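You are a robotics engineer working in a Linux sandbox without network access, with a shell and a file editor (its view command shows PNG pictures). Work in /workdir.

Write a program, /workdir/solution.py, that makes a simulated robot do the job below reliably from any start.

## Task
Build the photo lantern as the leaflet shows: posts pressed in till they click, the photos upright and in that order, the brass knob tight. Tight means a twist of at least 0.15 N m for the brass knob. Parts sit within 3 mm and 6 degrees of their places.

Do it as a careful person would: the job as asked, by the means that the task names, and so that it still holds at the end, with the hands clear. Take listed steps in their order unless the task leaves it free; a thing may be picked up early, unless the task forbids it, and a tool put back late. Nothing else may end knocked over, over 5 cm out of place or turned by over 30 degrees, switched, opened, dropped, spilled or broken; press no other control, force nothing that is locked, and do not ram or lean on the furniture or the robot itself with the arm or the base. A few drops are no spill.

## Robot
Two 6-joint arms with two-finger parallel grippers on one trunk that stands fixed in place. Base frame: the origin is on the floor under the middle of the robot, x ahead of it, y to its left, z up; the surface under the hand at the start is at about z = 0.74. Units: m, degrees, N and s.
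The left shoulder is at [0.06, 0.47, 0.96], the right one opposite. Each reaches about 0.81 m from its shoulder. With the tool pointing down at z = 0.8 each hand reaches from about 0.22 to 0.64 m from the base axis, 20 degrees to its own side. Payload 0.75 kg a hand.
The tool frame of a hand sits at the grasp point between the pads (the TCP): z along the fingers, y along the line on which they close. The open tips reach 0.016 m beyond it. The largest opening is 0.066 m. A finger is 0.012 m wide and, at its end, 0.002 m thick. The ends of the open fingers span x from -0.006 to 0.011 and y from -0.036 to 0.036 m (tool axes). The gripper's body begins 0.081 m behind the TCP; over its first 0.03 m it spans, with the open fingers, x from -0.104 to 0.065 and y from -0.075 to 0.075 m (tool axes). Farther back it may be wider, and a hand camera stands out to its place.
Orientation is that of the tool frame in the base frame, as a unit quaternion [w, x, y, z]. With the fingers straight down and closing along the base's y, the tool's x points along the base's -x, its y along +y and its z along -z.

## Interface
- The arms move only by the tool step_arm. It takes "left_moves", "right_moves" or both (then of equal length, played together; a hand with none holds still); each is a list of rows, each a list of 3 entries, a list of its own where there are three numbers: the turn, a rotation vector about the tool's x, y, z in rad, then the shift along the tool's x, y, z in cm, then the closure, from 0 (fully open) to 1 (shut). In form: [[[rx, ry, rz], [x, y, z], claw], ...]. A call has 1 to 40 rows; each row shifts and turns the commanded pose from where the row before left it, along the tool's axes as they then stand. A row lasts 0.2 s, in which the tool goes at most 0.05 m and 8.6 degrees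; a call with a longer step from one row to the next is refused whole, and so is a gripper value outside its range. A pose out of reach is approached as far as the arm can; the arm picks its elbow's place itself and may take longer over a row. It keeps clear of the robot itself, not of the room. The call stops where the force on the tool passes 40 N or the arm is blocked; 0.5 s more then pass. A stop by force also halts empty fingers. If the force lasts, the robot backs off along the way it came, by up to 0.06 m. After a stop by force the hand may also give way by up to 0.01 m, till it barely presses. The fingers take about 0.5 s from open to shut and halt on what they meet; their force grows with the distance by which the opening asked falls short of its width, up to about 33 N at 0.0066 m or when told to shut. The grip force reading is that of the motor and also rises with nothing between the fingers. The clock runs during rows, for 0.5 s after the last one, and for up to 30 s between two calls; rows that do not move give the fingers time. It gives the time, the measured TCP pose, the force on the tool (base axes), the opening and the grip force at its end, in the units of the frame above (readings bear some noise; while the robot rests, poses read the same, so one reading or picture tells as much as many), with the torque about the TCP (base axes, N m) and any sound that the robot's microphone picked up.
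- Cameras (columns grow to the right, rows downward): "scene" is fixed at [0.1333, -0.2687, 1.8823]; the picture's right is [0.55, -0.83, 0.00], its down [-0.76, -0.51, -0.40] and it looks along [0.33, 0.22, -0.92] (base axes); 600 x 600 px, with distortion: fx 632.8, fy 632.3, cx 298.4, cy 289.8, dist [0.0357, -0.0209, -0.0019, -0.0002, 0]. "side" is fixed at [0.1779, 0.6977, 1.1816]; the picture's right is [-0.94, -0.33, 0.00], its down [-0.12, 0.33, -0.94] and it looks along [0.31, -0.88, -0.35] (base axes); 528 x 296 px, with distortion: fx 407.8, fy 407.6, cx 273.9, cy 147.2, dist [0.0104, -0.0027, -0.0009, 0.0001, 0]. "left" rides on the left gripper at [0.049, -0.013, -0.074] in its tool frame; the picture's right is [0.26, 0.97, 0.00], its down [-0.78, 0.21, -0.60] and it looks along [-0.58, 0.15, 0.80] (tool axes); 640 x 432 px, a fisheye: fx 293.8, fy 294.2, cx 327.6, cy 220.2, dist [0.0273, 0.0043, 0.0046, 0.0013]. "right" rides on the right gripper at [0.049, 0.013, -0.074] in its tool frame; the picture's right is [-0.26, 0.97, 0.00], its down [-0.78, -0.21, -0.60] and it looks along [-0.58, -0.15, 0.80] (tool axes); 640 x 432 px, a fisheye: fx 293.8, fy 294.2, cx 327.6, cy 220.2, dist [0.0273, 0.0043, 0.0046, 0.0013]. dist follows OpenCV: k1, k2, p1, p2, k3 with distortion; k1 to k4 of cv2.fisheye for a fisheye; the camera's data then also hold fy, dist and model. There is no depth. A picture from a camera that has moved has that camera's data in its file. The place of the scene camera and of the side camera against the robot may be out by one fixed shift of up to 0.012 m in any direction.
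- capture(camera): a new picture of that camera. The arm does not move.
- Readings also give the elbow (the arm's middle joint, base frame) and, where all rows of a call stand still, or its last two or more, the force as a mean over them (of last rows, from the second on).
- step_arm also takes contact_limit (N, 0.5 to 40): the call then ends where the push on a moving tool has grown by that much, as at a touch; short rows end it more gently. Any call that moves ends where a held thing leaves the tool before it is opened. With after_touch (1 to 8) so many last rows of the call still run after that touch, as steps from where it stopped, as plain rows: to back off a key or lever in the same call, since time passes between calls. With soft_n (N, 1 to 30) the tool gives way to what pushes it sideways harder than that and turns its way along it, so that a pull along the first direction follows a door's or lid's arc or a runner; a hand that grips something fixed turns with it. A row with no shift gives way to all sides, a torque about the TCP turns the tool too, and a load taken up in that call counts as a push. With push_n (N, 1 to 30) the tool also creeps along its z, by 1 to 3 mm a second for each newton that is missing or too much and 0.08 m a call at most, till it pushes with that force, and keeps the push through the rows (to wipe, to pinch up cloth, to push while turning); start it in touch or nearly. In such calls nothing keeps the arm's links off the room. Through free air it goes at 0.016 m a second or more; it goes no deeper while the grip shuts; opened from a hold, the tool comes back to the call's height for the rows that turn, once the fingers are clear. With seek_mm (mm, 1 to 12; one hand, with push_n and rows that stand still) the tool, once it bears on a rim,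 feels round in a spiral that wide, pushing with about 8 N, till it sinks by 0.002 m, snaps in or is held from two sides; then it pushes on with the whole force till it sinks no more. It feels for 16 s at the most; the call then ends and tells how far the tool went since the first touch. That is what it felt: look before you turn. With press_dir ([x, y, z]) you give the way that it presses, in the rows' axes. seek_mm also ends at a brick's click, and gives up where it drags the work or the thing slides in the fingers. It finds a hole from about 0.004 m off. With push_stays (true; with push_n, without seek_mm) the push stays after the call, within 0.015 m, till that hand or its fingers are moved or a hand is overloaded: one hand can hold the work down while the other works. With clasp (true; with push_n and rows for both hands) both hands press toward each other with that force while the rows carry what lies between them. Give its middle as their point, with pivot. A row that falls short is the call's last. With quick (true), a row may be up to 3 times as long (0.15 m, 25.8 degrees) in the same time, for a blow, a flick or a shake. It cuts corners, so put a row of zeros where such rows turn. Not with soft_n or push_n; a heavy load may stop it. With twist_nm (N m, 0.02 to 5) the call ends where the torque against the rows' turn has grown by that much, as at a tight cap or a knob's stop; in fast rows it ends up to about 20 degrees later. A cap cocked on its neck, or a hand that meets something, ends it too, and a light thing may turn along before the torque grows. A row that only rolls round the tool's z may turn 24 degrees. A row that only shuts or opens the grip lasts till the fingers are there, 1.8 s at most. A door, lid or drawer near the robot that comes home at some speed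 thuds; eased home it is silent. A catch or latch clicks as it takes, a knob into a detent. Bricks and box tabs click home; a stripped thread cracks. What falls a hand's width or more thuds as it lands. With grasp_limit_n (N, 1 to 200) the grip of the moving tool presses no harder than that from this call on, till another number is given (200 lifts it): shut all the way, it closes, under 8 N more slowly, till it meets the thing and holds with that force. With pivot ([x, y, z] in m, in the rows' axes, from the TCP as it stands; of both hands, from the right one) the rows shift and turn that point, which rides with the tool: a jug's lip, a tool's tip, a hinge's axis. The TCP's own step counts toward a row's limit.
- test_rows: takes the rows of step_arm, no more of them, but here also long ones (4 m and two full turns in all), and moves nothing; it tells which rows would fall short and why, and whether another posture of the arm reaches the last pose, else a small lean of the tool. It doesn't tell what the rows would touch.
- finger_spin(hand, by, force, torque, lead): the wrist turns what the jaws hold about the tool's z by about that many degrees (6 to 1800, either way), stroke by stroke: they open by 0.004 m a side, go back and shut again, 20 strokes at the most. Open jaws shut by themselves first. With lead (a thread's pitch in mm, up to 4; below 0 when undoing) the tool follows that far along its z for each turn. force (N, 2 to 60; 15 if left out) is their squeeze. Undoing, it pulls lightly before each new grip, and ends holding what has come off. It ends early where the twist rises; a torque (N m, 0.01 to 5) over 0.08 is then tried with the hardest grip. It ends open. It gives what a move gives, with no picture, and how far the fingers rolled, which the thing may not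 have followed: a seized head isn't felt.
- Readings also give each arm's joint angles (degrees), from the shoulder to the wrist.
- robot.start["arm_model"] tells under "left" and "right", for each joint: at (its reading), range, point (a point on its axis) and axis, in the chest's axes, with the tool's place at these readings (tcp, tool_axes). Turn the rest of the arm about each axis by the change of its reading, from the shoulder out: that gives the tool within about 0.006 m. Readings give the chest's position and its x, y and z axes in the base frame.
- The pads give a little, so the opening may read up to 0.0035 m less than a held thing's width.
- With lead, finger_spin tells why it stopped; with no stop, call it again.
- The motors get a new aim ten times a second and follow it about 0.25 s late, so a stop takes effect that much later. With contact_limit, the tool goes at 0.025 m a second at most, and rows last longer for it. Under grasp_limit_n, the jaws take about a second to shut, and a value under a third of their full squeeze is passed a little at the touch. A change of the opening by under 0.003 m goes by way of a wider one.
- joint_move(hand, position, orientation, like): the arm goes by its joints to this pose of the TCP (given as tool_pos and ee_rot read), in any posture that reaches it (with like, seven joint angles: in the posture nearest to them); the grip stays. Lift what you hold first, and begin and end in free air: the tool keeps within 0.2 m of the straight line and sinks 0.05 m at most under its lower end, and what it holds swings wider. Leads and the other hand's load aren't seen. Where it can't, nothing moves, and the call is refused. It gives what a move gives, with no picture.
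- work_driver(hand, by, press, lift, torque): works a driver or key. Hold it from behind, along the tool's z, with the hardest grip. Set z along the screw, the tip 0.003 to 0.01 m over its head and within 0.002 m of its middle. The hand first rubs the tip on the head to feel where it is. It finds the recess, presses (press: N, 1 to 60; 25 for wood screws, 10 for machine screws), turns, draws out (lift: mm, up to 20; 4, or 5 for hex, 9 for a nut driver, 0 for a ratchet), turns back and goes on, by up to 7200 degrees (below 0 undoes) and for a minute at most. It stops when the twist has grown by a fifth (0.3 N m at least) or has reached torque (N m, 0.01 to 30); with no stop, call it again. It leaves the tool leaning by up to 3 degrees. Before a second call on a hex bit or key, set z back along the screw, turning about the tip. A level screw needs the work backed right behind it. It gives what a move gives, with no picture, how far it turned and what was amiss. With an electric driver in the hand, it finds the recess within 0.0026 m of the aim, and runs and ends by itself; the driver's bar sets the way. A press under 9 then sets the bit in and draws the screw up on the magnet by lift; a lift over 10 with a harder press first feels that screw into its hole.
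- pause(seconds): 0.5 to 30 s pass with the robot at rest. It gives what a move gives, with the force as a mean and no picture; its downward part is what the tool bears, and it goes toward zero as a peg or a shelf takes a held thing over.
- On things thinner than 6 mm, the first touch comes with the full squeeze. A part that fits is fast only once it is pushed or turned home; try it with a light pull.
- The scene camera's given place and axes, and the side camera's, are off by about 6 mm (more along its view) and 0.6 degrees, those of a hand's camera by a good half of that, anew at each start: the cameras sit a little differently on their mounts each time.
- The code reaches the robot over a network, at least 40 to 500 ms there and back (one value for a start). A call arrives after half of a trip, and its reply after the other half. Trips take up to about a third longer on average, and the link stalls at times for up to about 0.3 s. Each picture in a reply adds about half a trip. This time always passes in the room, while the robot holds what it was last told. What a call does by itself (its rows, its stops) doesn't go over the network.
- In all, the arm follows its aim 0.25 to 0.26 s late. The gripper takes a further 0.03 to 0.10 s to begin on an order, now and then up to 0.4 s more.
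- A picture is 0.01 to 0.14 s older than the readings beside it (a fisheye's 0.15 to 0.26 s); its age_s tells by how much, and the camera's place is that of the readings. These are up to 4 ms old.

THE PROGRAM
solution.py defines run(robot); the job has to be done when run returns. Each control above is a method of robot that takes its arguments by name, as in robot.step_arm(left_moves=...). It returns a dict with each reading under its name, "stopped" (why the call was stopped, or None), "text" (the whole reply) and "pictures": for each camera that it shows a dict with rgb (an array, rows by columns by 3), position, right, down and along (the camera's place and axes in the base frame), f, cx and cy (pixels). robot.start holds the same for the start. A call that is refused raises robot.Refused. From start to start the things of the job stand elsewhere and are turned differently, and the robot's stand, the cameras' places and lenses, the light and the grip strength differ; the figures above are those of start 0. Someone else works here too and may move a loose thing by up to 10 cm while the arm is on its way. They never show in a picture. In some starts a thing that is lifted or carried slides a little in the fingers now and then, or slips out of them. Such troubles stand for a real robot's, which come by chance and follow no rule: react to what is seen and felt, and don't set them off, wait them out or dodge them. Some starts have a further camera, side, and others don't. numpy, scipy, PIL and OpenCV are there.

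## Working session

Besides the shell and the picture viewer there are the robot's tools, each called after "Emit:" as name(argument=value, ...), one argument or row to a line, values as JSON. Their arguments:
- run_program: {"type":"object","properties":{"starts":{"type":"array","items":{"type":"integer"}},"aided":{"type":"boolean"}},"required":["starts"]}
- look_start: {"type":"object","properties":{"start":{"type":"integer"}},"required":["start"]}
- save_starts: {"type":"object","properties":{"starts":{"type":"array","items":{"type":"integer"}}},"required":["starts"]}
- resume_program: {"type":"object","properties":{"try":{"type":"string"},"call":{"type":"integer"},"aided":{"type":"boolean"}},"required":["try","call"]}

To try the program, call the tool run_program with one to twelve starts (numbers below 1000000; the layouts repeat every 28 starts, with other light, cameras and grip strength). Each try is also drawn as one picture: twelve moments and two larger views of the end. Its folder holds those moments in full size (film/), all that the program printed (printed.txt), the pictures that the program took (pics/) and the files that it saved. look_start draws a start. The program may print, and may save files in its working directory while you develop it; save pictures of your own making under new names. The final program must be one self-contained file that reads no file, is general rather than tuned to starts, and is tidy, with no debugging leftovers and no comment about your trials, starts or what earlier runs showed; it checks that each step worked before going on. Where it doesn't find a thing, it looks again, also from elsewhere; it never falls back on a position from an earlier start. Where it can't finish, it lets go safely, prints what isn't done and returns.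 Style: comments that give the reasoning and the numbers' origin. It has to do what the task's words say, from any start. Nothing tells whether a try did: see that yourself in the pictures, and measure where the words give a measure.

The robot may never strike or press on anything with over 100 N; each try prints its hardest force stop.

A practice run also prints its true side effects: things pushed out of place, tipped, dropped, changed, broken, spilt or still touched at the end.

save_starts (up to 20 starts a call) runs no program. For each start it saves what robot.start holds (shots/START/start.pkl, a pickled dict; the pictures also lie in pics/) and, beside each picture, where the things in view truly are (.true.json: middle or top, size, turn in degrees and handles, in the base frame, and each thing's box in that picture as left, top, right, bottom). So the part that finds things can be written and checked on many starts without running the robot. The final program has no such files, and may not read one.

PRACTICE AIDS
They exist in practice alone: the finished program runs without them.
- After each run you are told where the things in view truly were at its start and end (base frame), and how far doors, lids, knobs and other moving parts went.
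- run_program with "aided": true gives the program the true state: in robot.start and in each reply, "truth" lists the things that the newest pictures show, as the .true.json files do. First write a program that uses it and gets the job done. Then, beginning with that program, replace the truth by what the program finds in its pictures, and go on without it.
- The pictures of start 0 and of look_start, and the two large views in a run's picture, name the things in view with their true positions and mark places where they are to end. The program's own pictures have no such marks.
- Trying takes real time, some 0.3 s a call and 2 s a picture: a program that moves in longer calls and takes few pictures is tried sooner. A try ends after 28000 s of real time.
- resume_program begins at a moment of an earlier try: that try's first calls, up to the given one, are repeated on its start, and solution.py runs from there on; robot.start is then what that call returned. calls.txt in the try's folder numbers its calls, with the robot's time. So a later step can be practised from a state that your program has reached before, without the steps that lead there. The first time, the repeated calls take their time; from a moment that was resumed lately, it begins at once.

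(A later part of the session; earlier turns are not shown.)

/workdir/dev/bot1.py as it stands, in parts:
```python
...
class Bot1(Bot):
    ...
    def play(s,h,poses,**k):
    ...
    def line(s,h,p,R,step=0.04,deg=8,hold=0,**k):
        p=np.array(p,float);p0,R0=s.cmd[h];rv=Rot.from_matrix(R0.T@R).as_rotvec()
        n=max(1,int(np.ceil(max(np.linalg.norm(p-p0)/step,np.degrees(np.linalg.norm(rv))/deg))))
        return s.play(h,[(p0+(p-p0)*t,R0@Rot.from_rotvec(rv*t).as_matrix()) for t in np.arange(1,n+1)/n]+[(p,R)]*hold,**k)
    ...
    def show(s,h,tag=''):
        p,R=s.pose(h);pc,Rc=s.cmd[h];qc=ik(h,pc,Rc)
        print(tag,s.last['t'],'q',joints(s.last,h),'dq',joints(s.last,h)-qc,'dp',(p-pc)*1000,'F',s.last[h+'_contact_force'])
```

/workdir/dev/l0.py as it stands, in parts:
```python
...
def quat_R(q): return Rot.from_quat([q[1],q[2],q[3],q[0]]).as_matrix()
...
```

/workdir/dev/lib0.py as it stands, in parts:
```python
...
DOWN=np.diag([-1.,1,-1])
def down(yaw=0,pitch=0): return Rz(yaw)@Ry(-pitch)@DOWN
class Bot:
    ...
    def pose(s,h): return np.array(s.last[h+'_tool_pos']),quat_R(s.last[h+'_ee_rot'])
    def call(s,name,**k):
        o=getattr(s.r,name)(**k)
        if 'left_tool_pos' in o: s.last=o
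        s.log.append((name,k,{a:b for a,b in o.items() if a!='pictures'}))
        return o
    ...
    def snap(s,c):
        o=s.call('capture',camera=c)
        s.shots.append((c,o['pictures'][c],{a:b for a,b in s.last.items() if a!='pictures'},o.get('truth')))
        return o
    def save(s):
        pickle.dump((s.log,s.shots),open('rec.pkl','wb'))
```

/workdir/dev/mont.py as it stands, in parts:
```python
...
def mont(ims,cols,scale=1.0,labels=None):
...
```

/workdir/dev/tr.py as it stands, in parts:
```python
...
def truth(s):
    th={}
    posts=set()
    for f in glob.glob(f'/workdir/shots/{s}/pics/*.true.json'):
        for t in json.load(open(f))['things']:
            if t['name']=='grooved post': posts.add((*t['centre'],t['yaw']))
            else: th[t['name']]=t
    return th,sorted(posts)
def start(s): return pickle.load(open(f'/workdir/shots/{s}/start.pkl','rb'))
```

```bash
cd /workdir; head -n 69 runs/004_start0/printed.txt | sed -e 's/ q \[[^]]*\]//' -e 's/F \[.*//' | tr -s ' '; python3 -c "
import cv2,glob
f=sorted(glob.glob('runs/004_start0/pics/*right.png'))[-1]
cv2.imwrite('tmp/a.png',cv2.resize(cv2.imread(f),None,fx=2,fy=2,interpolation=cv2.INTER_CUBIC))"
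```

```text
arr 12.5 dq [ 0.02 0.42 0.21 -1.15 0.87 0.16] dp [-0.4 -5.8 -5.3] 
hold 15.1 dq [ 0.02 0.52 0.11 -1.15 0.87 0.16] dp [-0.2 -4.8 -5.5] 
hold 17.8 dq [ 0.12 0.52 0.01 -1.15 0.87 0.16] dp [ 0. -4.3 -5.3] 
hold 20.4 dq [ 0.12 0.62 -0.09 -1.15 0.77 0.16] dp [ 0.1 -4.1 -5.4] 
j0 0.25 21.3 dq [-0.03 0.62 -0.09 -1.15 0.77 0.46] dp [ 0.82 -4.45 -5.3 ] 
j0 0.50 22.1 dq [-0.08 0.62 -0.09 -0.95 0.77 0.36] dp [ 0.94 -4.3 -5.2 ] 
j0 1.00 22.9 dq [ 0.02 0.62 -0.09 -1.15 0.67 0.46] dp [ 1.32 -4.28 -5.4 ] 
j0 2.00 23.8 dq [-0.18 0.62 0.11 -1.05 0.17 0.46] dp [ 2.44 -4.44 -6.5 ] 
j0 4.00 24.7 dq [-0.18 0.52 0.41 -1.25 -0.03 0.56] dp [ 2.54 -5.01 -7.6 ] 
j0 3.75 25.5 dq [ 0.17 0.62 0.41 -1.25 -0.03 0.56] dp [ 0.71 -3.36 -7.8 ] 
j0 3.50 26.4 dq [ 0.42 0.62 0.41 -1.25 -0.03 0.46] dp [-1. -1.91 -7.9 ] 
j0 3.00 27.2 dq [ 0.32 0.62 0.41 -1.15 -0.03 0.26] dp [-0.81 -2.18 -7.9 ] 
j0 2.00 28.0 dq [ 0.52 0.62 0.41 -1.35 -0.03 0.36] dp [-1.46 -1.24 -8. ] 
j0 0.00 28.9 dq [ 0.32 0.72 0.31 -1.15 -0.03 0.16] dp [-0.6 -2.1 -8.1] 
j1 0.25 29.7 dq [ 0.22 0.47 0.31 -1.15 0.17 0.36] dp [-0.5 -2.81 -6.19] 
j1 0.50 30.6 dq [ 0.22 0.22 0.31 -1.25 0.17 0.46] dp [-0.3 -2.8 -3.97] 
j1 1.00 31.4 dq [ 0.22 0.42 0.31 -1.25 0.17 0.46] dp [-0.37 -3.08 -5.25] 
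j1 2.00 32.2 dq [ 0.22 0.02 0.31 -1.25 0.17 0.46] dp [-0.32 -2.65 -2.11] 
j1 4.00 33.0 dq [ 0.12 0.42 0.31 -1.05 0.17 0.26] dp [-0.57 -3.34 -5.18] 
j1 3.75 33.9 dq [ 0.12 0.67 0.11 -1.05 0.37 0.26] dp [-0.68 -3.54 -7.18] 
j1 3.50 34.7 dq [ 0.12 0.92 0.11 -1.25 0.37 0.16] dp [ 0.42 -4.63 -9.48] 
j1 3.00 35.6 dq [ 0.02 1.42 0.11 -1.25 0.27 0.16] dp [ 0.25 -4.5 -14.18] 
j1 2.00 36.4 dq [ 0.02 2.42 0.11 -1.25 0.37 0.16] dp [ -0.62 -5.35 -23.31] 
j1 0.00 37.4 dq [ 0.02 2.52 0.21 -1.15 0.37 0.16] dp [ -0.6 -5.1 -24.7] 
j2 0.25 38.3 dq [ 0.02 2.32 0.56 -1.25 -0.13 0.26] dp [ -0.39 -5.11 -24.37] 
j2 0.50 39.1 dq [ 0.12 2.32 0.41 -1.25 -0.13 0.26] dp [ 0.03 -4.61 -23.15] 
j2 1.00 40.0 dq [ 0.12 2.22 0.41 -1.25 -0.13 0.26] dp [ -0.02 -4.61 -22.91] 
j2 2.00 40.8 dq [ 0.12 2.22 0.41 -1.15 -0.13 0.26] dp [ -0.06 -4.35 -21.91] 
j2 4.00 41.6 dq [ 0.12 2.12 0.11 -1.25 -0.13 0.26] dp [ 0.45 -4.03 -20.05] 
j2 3.75 42.6 dq [ 0.12 2.12 0.46 -1.25 -0.13 0.36] dp [ -0.83 -5.19 -21.6 ] 
j2 3.50 43.4 dq [ 0.12 2.12 0.71 -1.25 -0.13 0.36] dp [ -1.7 -5.94 -22.86] 
j2 3.00 44.3 dq [ 0.12 2.12 0.81 -1.25 -0.03 0.36] dp [ -1.84 -6.12 -23.09] 
j2 2.00 45.1 dq [ 0.12 2.12 0.61 -1.05 0.17 0.46] dp [ -2.06 -5.65 -22.71] 
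j2 0.00 46.1 dq [ 0.12 2.12 0.71 -1.05 0.07 0.36] dp [ -1.9 -5.3 -23.5] 
j3 0.25 46.9 dq [ 0.12 2.12 0.71 -1.5 0.07 0.46] dp [ -0.84 -5.98 -23.2 ] 
j3 0.50 47.8 dq [ 0.12 2.12 0.61 -1.35 0.07 0.46] dp [ -0.88 -5.46 -22.71] 
j3 1.00 48.6 dq [ 0.12 2.12 0.51 -1.35 0.07 0.46] dp [ -0.65 -5.42 -22.44] 
j3 2.00 49.4 dq [ 0.12 2.02 0.51 -1.45 0.07 0.26] dp [ -0.22 -5.45 -22.13] 
j3 4.00 50.2 dq [ 0.12 2.02 0.51 -1.45 0.17 0.26] dp [ -0.48 -5.43 -22.07] 
j3 3.75 51.1 dq [ 0.12 2.02 0.41 -1.1 0.17 0.26] dp [ -1.03 -4.74 -21.62] 
j3 3.50 51.9 dq [ 0.12 2.02 0.41 -0.85 0.17 0.26] dp [ -1.68 -3.96 -21.37] 
j3 3.00 52.9 dq [ 0.12 2.02 0.41 -1.05 0.17 0.26] dp [ -1.39 -4.59 -21.07] 
j3 2.00 53.7 dq [ 0.12 2.02 0.41 -1.05 0.17 0.36] dp [ -0.92 -4.55 -20.73] 
j3 0.00 54.5 dq [ 0.12 1.92 0.41 -1.05 0.07 0.26] dp [ -0.7 -4.2 -20.2] 
j4 0.25 55.4 dq [ 0.12 1.92 0.41 -1.15 -0.08 0.26] dp [ -0.28 -4. -20.05] 
j4 0.50 56.3 dq [ 0.12 1.92 0.41 -1.15 -0.33 0.26] dp [ 0.33 -3.5 -19.8 ] 
j4 1.00 57.1 dq [ 0.12 1.92 0.51 -1.05 -0.23 0.26] dp [ -0.23 -3.81 -19.92] 
j4 2.00 57.9 dq [ 0.12 1.92 0.41 -1.15 0.17 0.16] dp [ -0.46 -4.81 -19.51] 
j4 4.00 58.8 dq [ 0.12 1.82 0.41 -1.15 -0.43 0.16] dp [ 0.91 -3.39 -18.86] 
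j4 3.75 59.6 dq [ 0.12 1.82 0.41 -1.25 -0.08 0.26] dp [ 0.09 -4.09 -18.75] 
j4 3.50 60.4 dq [ 0.12 1.82 0.41 -1.15 0.07 0.16] dp [ -0.34 -4.5 -18.65] 
j4 3.00 61.2 dq [ 0.12 1.82 0.41 -1.15 0.57 0.26] dp [ -1.58 -5.7 -18.85] 
j4 2.00 62.1 dq [ 0.12 1.82 0.31 -1.05 0.47 0.26] dp [ -1.56 -4.81 -18.91] 
j4 0.00 62.9 dq [ 0.12 1.82 0.41 -1.35 0.17 0.36] dp [ -0.1 -5. -18.8] 
j5 0.25 63.8 dq [ 0.12 1.82 0.41 -1.35 0.07 0.11] dp [ 0. -4.8 -18.7] 
j5 0.50 64.6 dq [ 0.12 1.82 0.41 -1.35 0.27 0.36] dp [ -0.2 -5. -18.6] 
j5 1.00 65.4 dq [ 0.12 1.72 0.31 -1.35 0.37 0.16] dp [ -0.4 -5.1 -18.3] 
j5 2.00 66.3 dq [ 0.12 1.72 0.31 -1.15 -0.13 0.16] dp [ 0. -3.4 -18.2] 
j5 4.00 67.1 dq [ 0.12 1.72 0.31 -1.25 -0.13 0.36] dp [ 0.4 -3.9 -18. ] 
j5 3.75 67.9 dq [ 0.12 1.72 0.41 -1.25 -0.13 0.61] dp [ 0.4 -3.9 -18. ] 
j5 3.50 68.7 dq [ 0.12 1.72 0.41 -1.25 -0.13 0.46] dp [ 0.1 -3.8 -18. ] 
j5 3.00 69.6 dq [ 0.12 1.72 0.41 -1.15 -0.13 0.56] dp [ -0.1 -3.7 -18. ] 
j5 2.00 70.5 dq [ 0.12 1.72 0.41 -1.35 -0.13 0.86] dp [ 0.2 -4.2 -17.7] 
j5 0.00 71.3 dq [ 0.12 1.72 0.41 -1.25 -0.03 0.56] dp [ 0. -4.1 -17.6] 
[0, 0, 0.06] 73.4 dq [ 0.12 2.73 0.88 -1.24 -0.31 0.43] dp [ 1. -3.3 -30.1] 
 hold 76.2 dq [ 0.12 2.63 0.68 -1.24 -0.21 0.43] dp [ 1.1 -2.8 -28.3] 
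[0, 0, 0] 78.3 dq [ 0.22 0.82 -0.49 -1.25 0.47 0.36] dp [ 1.7 -1.6 -5.1] 
 hold 81.1 dq [ 0.22 0.82 -0.39 -1.25 0.37 0.36] dp [ 1.7 -2. -6.1] 
[0, 0, -0.05] 83.0 dq [ 0.22 0.33 -0.25 -1.26 0.43 0.49] dp [ 0.9 -2.3 -2.1] 
```

View /workdir/tmp/a.png

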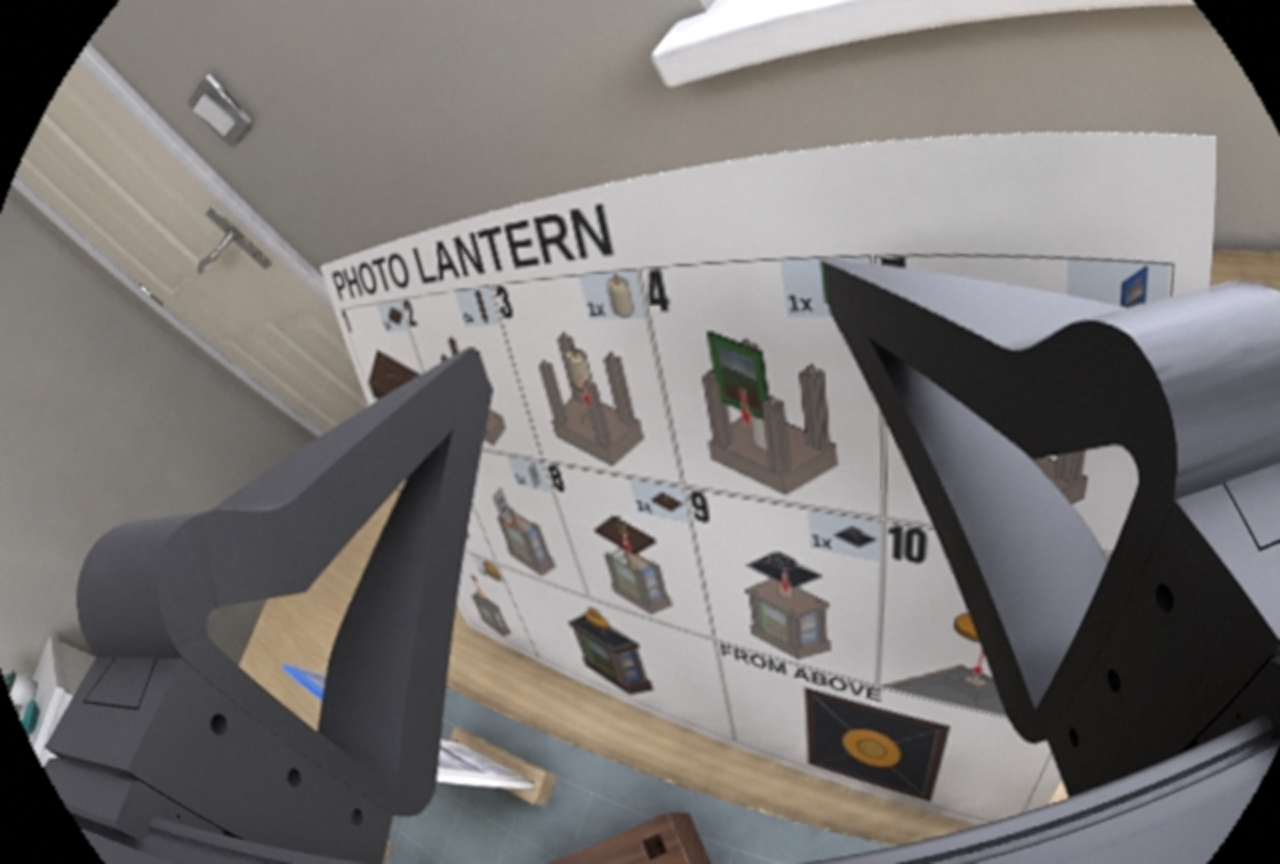

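```bash
cd /workdir; cat > dev/cam0.py <<'E'
import numpy as np, cv2
def camR(p):
    R=np.array([p['right'],p['down'],p['along']],float).T
    u,s,v=np.linalg.svd(R); return u@v
def projc(p,X):
    k=p['dist']
    if p['model']=='fisheye':
        r=np.hypot(X[...,0],X[...,1])+1e-12;t=np.arctan2(r,X[...,2]);t2=t*t
        s=t*(1+t2*(k[0]+t2*(k[1]+t2*(k[2]+t2*k[3]))))/r;x=X[...,0]*s;y=X[...,1]*s
    else:
        a=X[...,0]/X[...,2];b=X[...,1]/X[...,2];r2=a*a+b*b;s=1+r2*(k[0]+r2*(k[1]+r2*k[4]))
        x=a*s+2*k[2]*a*b+k[3]*(r2+2*a*a);y=b*s+k[2]*(r2+2*b*b)+2*k[3]*a*b
    return np.stack([p['f']*x+p['cx'],p['fy']*y+p['cy']],-1)
def proj(p,X): return projc(p,(np.asarray(X)-p['position'])@camR(p))
def plane(p,o,u,v,nu,nv):
    g=np.array(o)+np.arange(nu)[None,:,None]*np.array(u)+np.arange(nv)[:,None,None]*np.array(v)
    m=proj(p,g).astype(np.float32)
    return cv2.remap(p['rgb'][...,::-1].copy(),m[...,0],m[...,1],cv2.INTER_CUBIC)
E
python3 - <<'E'
import sys; sys.path.insert(0,'dev')
from cam0 import *; from tr import *; from mont import mont
ims=[];mats=[]
for s in range(40):
    th,posts=truth(s);p=start(s)['pictures']['scene']
    if 'lantern leaflet' in th: print(s,th['lantern leaflet'])
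    c=np.array(th['spring photo']['centre'])+[0.284,-0.126,0];c[2]=0.873
    u=np.array([0,-1,0.]);v=np.array([-np.sin(.45),0,-np.cos(.45)])
    ims.append(plane(p,c-u*.26-v*.2,u*.0011,v*.0011,472,364))
cv2.imwrite('tmp/a.png',mont(ims[:20],4,1,range(20)))
cv2.imwrite('tmp/b.png',mont(ims[20:],4,1,range(20,40)))
E
```

```text
10 {'name': 'lantern leaflet', 'centre': [0.724, -0.145, 0.873], 'size': [0.42, 0.193, 0.265], 'yaw': -92.0, 'tilt': 0, 'foot_top_z': [0.74, 1.005], 'box': [34, 243, 289, 465]}
21 {'name': 'lantern leaflet', 'centre': [0.769, -0.017, 0.873], 'size': [0.42, 0.193, 0.265], 'yaw': -86.0, 'tilt': 0, 'foot_top_z': [0.74, 1.005], 'box': [42, 236, 294, 452]}
23 {'name': 'lantern leaflet', 'centre': [0.723, 0.029, 0.873], 'size': [0.42, 0.193, 0.265], 'yaw': -90.0, 'tilt': 0, 'foot_top_z': [0.74, 1.005], 'box': [103, 236, 345, 438]}
38 {'name': 'lantern leaflet', 'centre': [0.724, -0.145, 0.873], 'size': [0.42, 0.193, 0.265], 'yaw': -92.0, 'tilt': 0, 'foot_top_z': [0.74, 1.005], 'box': [62, 239, 280, 444]}
```

View /workdir/tmp/a.png

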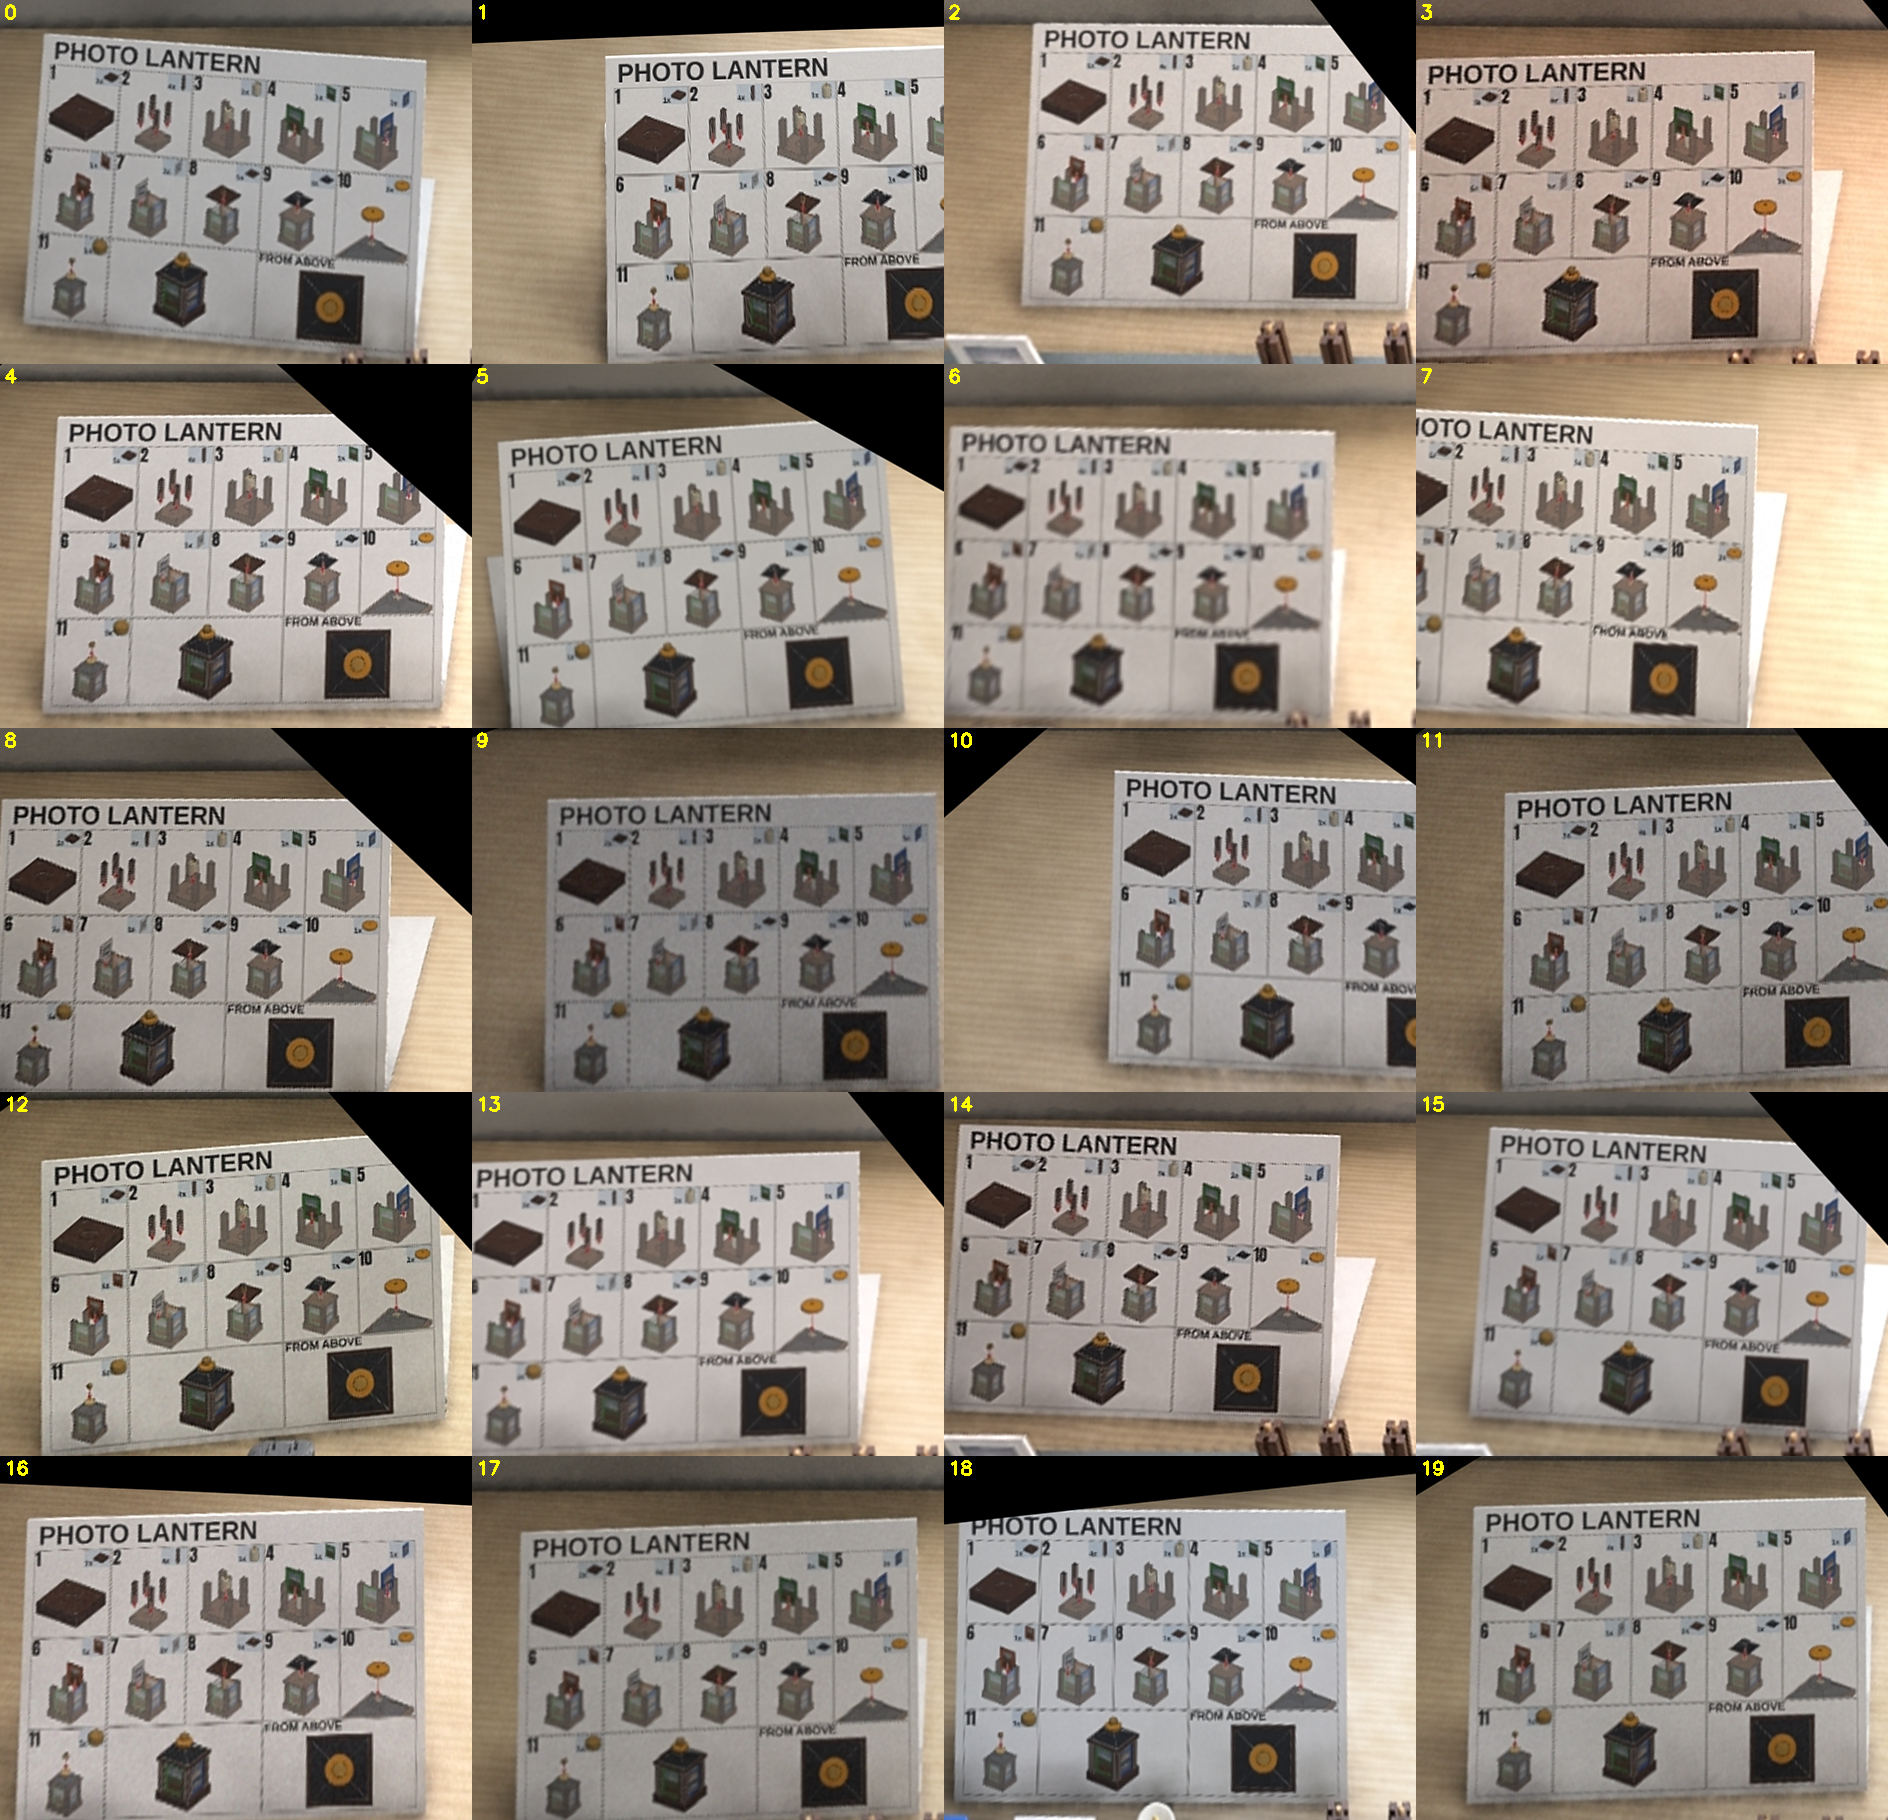

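```bash
cd /workdir; python3 - <<'E'
import sys; sys.path.insert(0,'dev')
from cam0 import *; from tr import *; from mont import mont
ims=[]
for s in (1,12):
    th,posts=truth(s);p=start(s)['pictures']['scene']
    c=np.array(th['lantern project board']['centre']);c[2]=0.749
    a=np.radians(th['lantern project board']['yaw'])
    u=np.array([np.cos(a),np.sin(a),0.]);v=np.array([np.sin(a),-np.cos(a),0])
    im=plane(p,c-u*.4-v*.2,u*.0005,v*.0005,1600,800)
    im=np.clip((im.astype(float)-130)*2+128,0,255).astype(np.uint8)
    for x in range(0,1600,100): cv2.line(im,(x,0),(x,12),(0,0,255)); 
    for y in range(0,800,100): cv2.line(im,(0,y),(12,y),(0,0,255)); 
    ims.append(im)
cv2.imwrite('tmp/a.png',mont(ims[:1],1,1))
ims=[start(s)['pictures']['left']['rgb'][...,::-1] for s in (1,3,7,9,10,11,12,15,17)]
cv2.imwrite('tmp/b.png',mont(ims,3,.8))
from l0 import *
for s in range(4):
  d=start(s)
  for h in ('left','right'):
    p=d['pictures'][h];R=quat_R(d[h+'_ee_rot'])
    print(h,np.round(R.T@(p['position']-d[h+'_tool_pos']),4),np.round(R.T@camR(p),3).T.ravel(),p['f'],p['cx'],p['cy'],p['dist'])
E
```

```text
left [ 0.0482 -0.013  -0.0736] [ 0.257  0.967 -0.002 -0.777  0.205 -0.595 -0.575  0.154  0.804] 293.8 327.6 220.2 [0.0273 0.0043 0.0046 0.0013]
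right [ 0.0493  0.0128 -0.0748] [-0.256  0.967 -0.001 -0.776 -0.206 -0.596 -0.576 -0.152  0.803] 293.8 327.6 220.2 [0.0273 0.0043 0.0046 0.0013]
left [ 0.0484 -0.0131 -0.0734] [ 0.256  0.967  0.001 -0.775  0.206 -0.597 -0.578  0.152  0.802] 293.8 327.6 220.2 [0.0273 0.0043 0.0046 0.0013]
right [ 0.0483  0.0129 -0.0745] [-0.256  0.967  0.    -0.775 -0.205 -0.597 -0.577 -0.153  0.802] 293.8 327.6 220.2 [0.0273 0.0043 0.0046 0.0013]
left [ 0.0487 -0.0126 -0.0738] [ 0.255  0.967  0.    -0.777  0.205 -0.595 -0.576  0.152  0.804] 293.8 327.6 220.2 [0.0273 0.0043 0.0046 0.0013]
right [ 0.0484  0.0131 -0.0749] [-0.257  0.966 -0.    -0.775 -0.206 -0.597 -0.577 -0.153  0.802] 293.8 327.6 220.2 [0.0273 0.0043 0.0046 0.0013]
left [ 0.0488 -0.0132 -0.0737] [ 0.256  0.967  0.    -0.775  0.205 -0.598 -0.578  0.153  0.802] 293.8 327.6 220.2 [0.0273 0.0043 0.0046 0.0013]
right [ 0.0488  0.0129 -0.0754] [-0.255  0.967 -0.002 -0.775 -0.205 -0.598 -0.578 -0.151  0.802] 293.8 327.6 220.2 [0.0273 0.0043 0.0046 0.0013]
```

View /workdir/tmp/a.png

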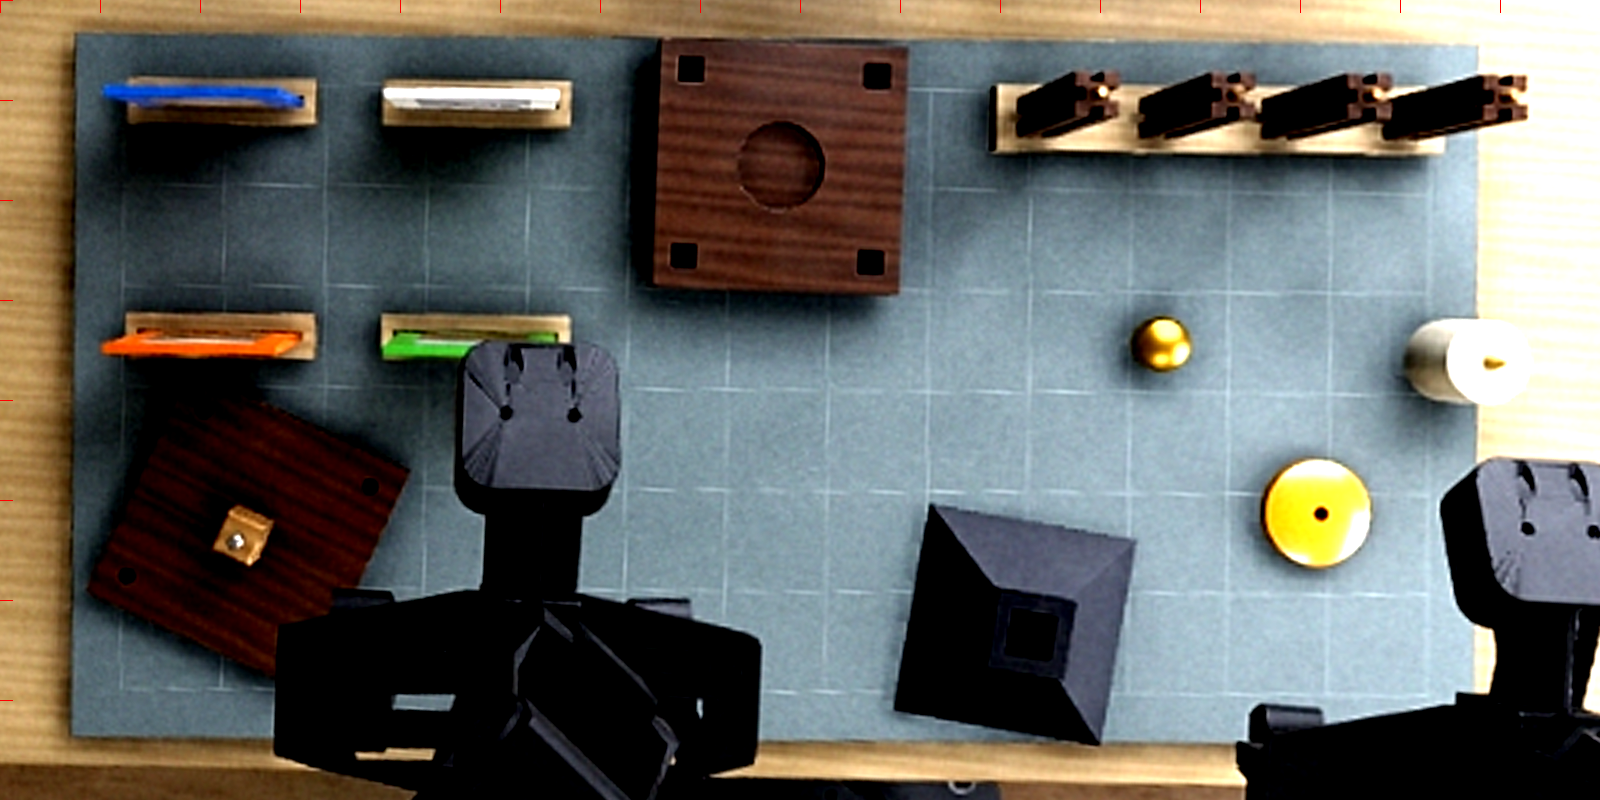

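View /workdir/tmp/b.png

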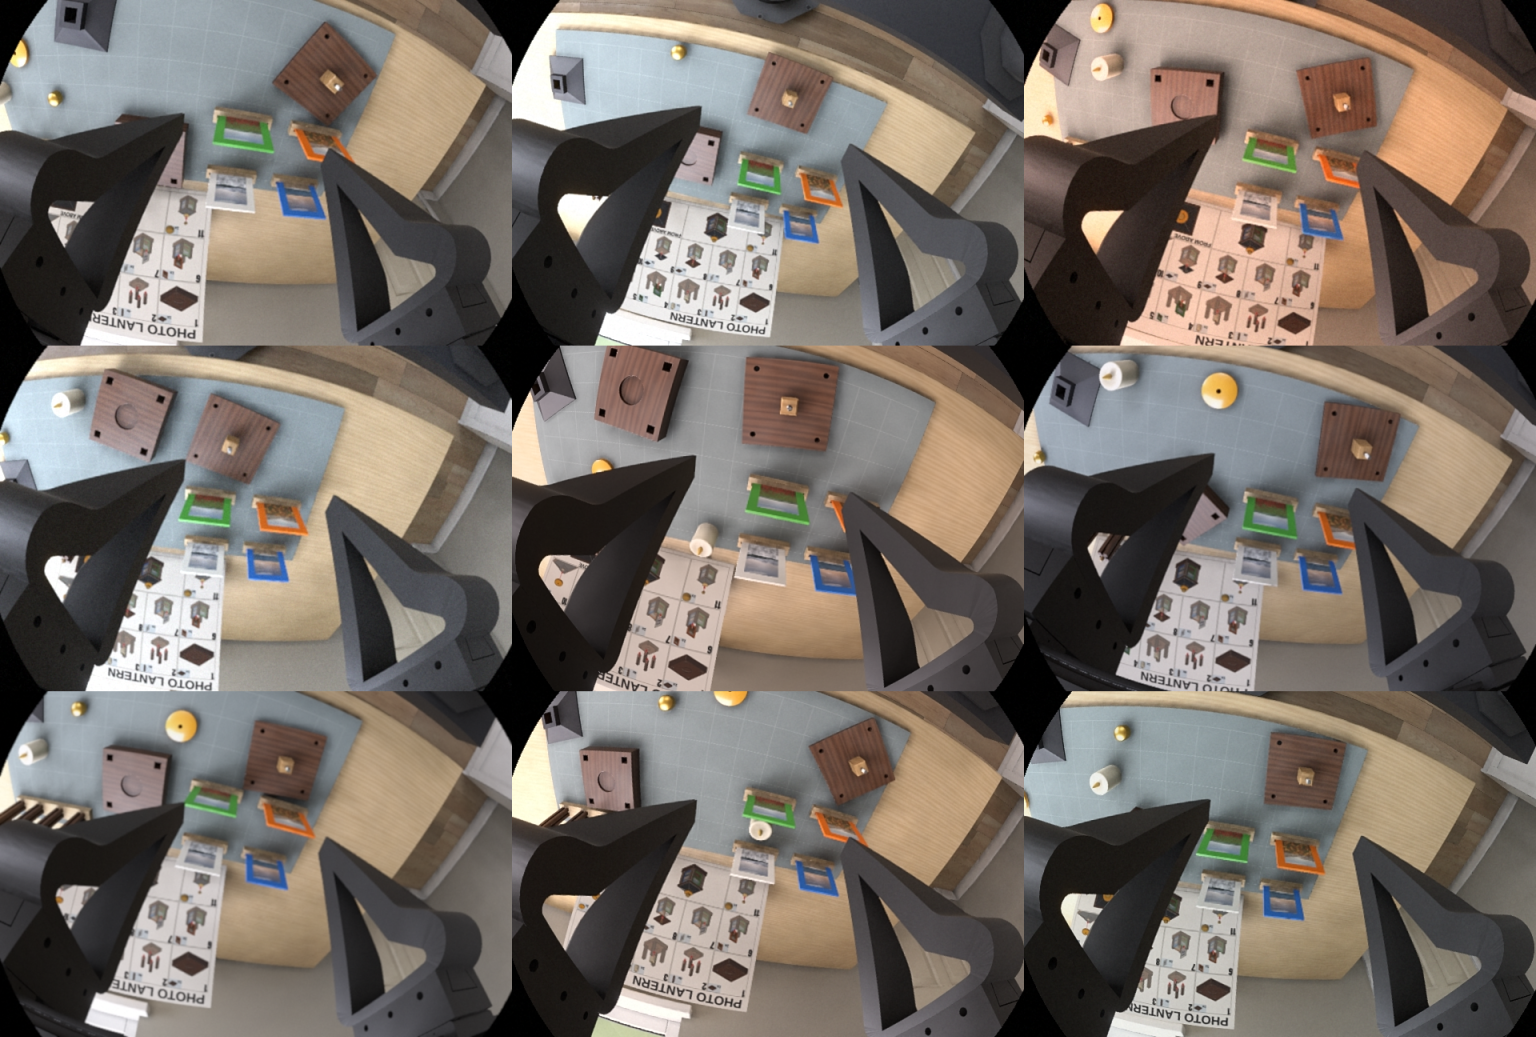

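```bash
cd /workdir; cat >> dev/bot1.py <<'E'
    def to(s,h,p,R,n=2,**k):
        p=np.array(p,float)
        pm,Rm=s.pose(h);pc,Rc=s.cmd[h]
        s.line(h,p+(pc-pm)*0.5,R,**k)
        for i in range(n):
            pm,Rm=s.pose(h);pc,Rc=s.cmd[h]
            if np.linalg.norm(pm-p)<0.002: break
            s.line(h,pc+p-pm,R@Rm.T@Rc)
    def grip(s,h,c):
        s.claw[h]=c;o=s.play(h,[s.cmd[h]]*3);print('grip',h,o[h+'_width'],o[h+'_grasp_force'])
E
cat dev/lib0.py dev/kin0.py dev/bot1.py > solution.py; cat >> solution.py <<'E'
def run(robot):
    b=Bot1(robot)
    # layout 7: board .42 .015, base .410 .006 -175, deck .339 .253, roof .349 -.313, cowl .279 -.188, knob .51 -.38, votive .362 -.152
    try:
        L,Rr='left','right'
        o=b.call('joint_move',hand=L,position=[0.30,0.40,1.02],orientation=[0,0,1,0]);print(o['text']);b.cmd[L]=(np.array([0.30,0.40,1.02]),DOWN);b.show(L)
        o=b.call('joint_move',hand=Rr,position=[0.30,-0.40,1.02],orientation=[0,0,1,0]);b.cmd[Rr]=(np.array([0.30,-0.40,1.02]),DOWN);b.show(Rr)
        b.snap('scene')
        for p,yaw,pit in (([.40,-.25,.98],0,0),([.42,-.1,.95],40,0),([.42,0,.90],90,0),([.40,0,.86],50,0),([.39,-.01,.815],50,0),([.40,-.02,.82],5,0),([.40,-.02,.82],95,0),([.40,-.05,.88],95,0),
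              ([.35,-.17,.85],50,0),([.34,-.32,.83],0,0),([.34,-.32,.83],-70,0),([.30,-.25,.86],0,0),([.27,-.2,.80],40,0),([.30,-.25,.86],0,0),([.49,-.38,.85],0,0),([.49,-.38,.79],0,10),([.50,-.3,.92],0,0),([.55,-.23,.905],0,0),([.55,-.2,.905],60,0),([.55,-.2,.905],-40,0)):
            b.to(Rr,p,down(yaw,pit),n=1);b.snap(Rr)
        b.to(Rr,[.50,-.11,.93],down(0,30));b.snap(Rr)
        for c in (.35,.7,1,0): b.grip(Rr,c);b.snap(Rr)
        b.to(Rr,[.51,-.11,.85],down(0,30));b.snap(Rr)
        b.to(Rr,[.555,-.11,.835],down(0,30),step=.01);b.snap(Rr)
        b.grip(Rr,1);b.snap(Rr)
        b.to(Rr,[.555,-.11,.90],down(0,30),step=.01);b.snap(Rr)
        b.to(Rr,[.45,-.04,.90],down(45,30));b.snap(Rr)
        for p,yaw,pit in (([.36,.25,.98],0,0),([.34,.25,.85],0,0),([.34,.25,.85],-80,0),([.40,.2,.90],-40,0),([.44,.165,.89],-90,0),([.50,.22,.89],-90,0),([.40,.1,.95],-60,0)):
            b.to(L,p,down(yaw,pit),n=1);b.snap(L)
        for p,yaw,pit in (([.36,.09,.90],-60,30),([.38,.06,.86],-60,45),([.42,0.0,.825],-60,45),([.36,.09,.92],-60,50)):
            b.to(L,p,down(yaw,pit),n=1);b.snap(L);b.snap(Rr)
        b.snap('side')
    finally: b.save()
E
```

```text
(no output)
```

Emit:
run_program(
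  starts=[35],
  aided=true,
)

```text
start 35: the program ran to its end; ended at 126 s after 130 calls; force stops 0; side effects: pl post0 is still touched; picture: runs/005_start35/film.png
truly, at the start (base frame, m): weighted lantern base middle [0.41, 0.006, 0.764], turned -175.0 degrees; flameless votive middle [0.362, -0.152, 0.782], turned -175.0 degrees; spring photo middle [0.442, 0.165, 0.799], turned -90.0 degrees; summer photo middle [0.557, 0.29, 0.799], turned -90.0 degrees; autumn photo middle [0.442, 0.29, 0.799], turned -90.0 degrees; winter photo middle [0.557, 0.165, 0.799], turned -90.0 degrees; roof deck middle [0.339, 0.253, 0.78], turned -151.0 degrees; pitched roof middle [0.349, -0.313, 0.766], turned -112.0 degrees; roof cowl middle [0.279, -0.188, 0.755], turned -28.0 degrees; grooved post middle [0.555, -0.11, 0.812], turned -90.0 degrees; grooved post middle [0.555, -0.17, 0.812], turned -90.0 degrees; grooved post middle [0.555, -0.23, 0.812], turned -90.0 degrees; grooved post middle [0.555, -0.29, 0.812], turned -90.0 degrees; brass knob middle [0.51, -0.38, 0.75], turned -132.0 degrees; yellow baby t-shirt middle [0.503, -0.878, 0.765], its own corners (two of the hem, then the upper outer ends) [[0.459, -0.857, 0.746], [0.491, -0.861, 0.747], [0.441, -0.848, 0.748], [0.534, -0.932, 0.746]], the middle of its top edge [0.511, -0.809, 0.747], 28% lying open; linen basket middle [0.495, -0.87, 0.757], turned -90.0 degrees
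truly, at the end (base frame, m): weighted lantern base middle [0.41, 0.006, 0.764], turned -175.0 degrees; flameless votive middle [0.362, -0.152, 0.782], turned -175.0 degrees; spring photo middle [0.442, 0.165, 0.799], turned -90.0 degrees; summer photo middle [0.557, 0.29, 0.799], turned -90.0 degrees; autumn photo middle [0.442, 0.29, 0.799], turned -90.0 degrees; winter photo middle [0.557, 0.165, 0.799], turned -90.0 degrees; roof deck middle [0.339, 0.253, 0.78], turned -151.0 degrees; pitched roof middle [0.349, -0.313, 0.766], turned -112.0 degrees; roof cowl middle [0.279, -0.188, 0.755], turned -28.0 degrees; grooved post middle [0.449, -0.03, 0.885], turned -46.0 degrees; grooved post middle [0.555, -0.17, 0.812], turned -91.0 degrees; grooved post middle [0.555, -0.23, 0.812], turned -90.0 degrees; grooved post middle [0.555, -0.29, 0.812], turned -90.0 degrees; brass knob middle [0.51, -0.38, 0.75], turned -132.0 degrees; lantern project board middle [0.42, 0.015, 0.751], turned -90.0 degrees; lantern leaflet middle [0.727, 0.131, 0.873], turned -93.0 degrees
t: 1.7
left_tool_pos: [0.3014, 0.3988, 1.0158]
left_ee_rot: [-0.01, -0.001, 1.0, 0.003]
left_contact_force: [3.4, -1.0, 1.0]
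left_torque: [-0.01, 0.05, -0.01]
left_width: 0.0659
left_grasp_force: 0.1
left_joint angles: [16.5, -18.8, 0.0, 118.0, -0.1, 82.1, 16.5]
left_elbow: [0.021, 0.481, 1.263]
right_tool_pos: [0.4169, -0.7668, 0.9868]
right_ee_rot: [-0.006, 0.001, 1.0, 0.004]
right_contact_force: [-1.5, 1.1, 1.0]
right_torque: [0.05, 0.01, -0.01]
right_width: 0.0659
right_grasp_force: 0.1
right_joint angles: [-39.7, 22.2, 0.0, 73.3, -0.1, 85.4, -39.7]
right_elbow: [0.1901, -0.5779, 1.2151]
chest position: [-0.0001, -0.0002, 0.9599]
chest axes: [[1.0, 0.0001, 0.0], [-0.0001, 1.0, 0.0], [0.0, 0.0, 1.0]]
 1.7 q [-16.5 -18.8 118.    0.1  82.1 -16.5] dq [-0.24  1.26 -0.22  0.1   0.26 -0.24] dp [ 1.4 -1.2 -4.2] F [3.4, -1.0, 1.0]
 3.6 q [ 16.  -19.  118.2   0.   82.1  16.1] dq [-0.26  1.06 -0.02  0.    0.26 -0.16] dp [ 0.9 -0.9 -4.6] F [3.0, 2.2, 1.7]
!! None ['right hand out of reach, approached as far as the arm can: row 7 (row 7: the arm is stretched; short by 0.009 m and 4.0 degrees)']
!! None ['right hand out of reach, approached as far as the arm can: row 1 (row 1: the arm is stretched; short by 0.004 m and 2.0 degrees)']
grip right 0.0428 0.0
grip right 0.0202 0.0
grip right 0.0 25.6
grip right 0.0655 0.1
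grip right 0.0198 32.6
```

```bash
cd /workdir; python3 - <<'E'
import sys; sys.path.insert(0,'dev')
import pickle,cv2; from mont import mont
log,shots=pickle.load(open('runs/005_start35/rec.pkl','rb'))
print([(i,s[0][0]) for i,s in enumerate(shots)])
idx=[5,9,13,16,18,23,24,27,28,29,32,35]
cv2.imwrite('tmp/a.png',mont([shots[i][1]['rgb'][...,::-1] for i in idx],3,1,idx))
idx=list(range(38,len(shots)-1))[:6]
cv2.imwrite('tmp/b.png',mont([shots[i][1]['rgb'][...,::-1] for i in idx],3,1,idx))
E
```

```text
[(0, 's'), (1, 'r'), (2, 'r'), (3, 'r'), (4, 'r'), (5, 'r'), (6, 'r'), (7, 'r'), (8, 'r'), (9, 'r'), (10, 'r'), (11, 'r'), (12, 'r'), (13, 'r'), (14, 'r'), (15, 'r'), (16, 'r'), (17, 'r'), (18, 'r'), (19, 'r'), (20, 'r'), (21, 'r'), (22, 'r'), (23, 'r'), (24, 'r'), (25, 'r'), (26, 'r'), (27, 'r'), (28, 'r'), (29, 'r'), (30, 'r'), (31, 'l'), (32, 'l'), (33, 'l'), (34, 'l'), (35, 'l'), (36, 'l'), (37, 'l'), (38, 'l'), (39, 'r'), (40, 'l'), (41, 'r'), (42, 'l'), (43, 'r'), (44, 'l'), (45, 'r'), (46, 's')]
```

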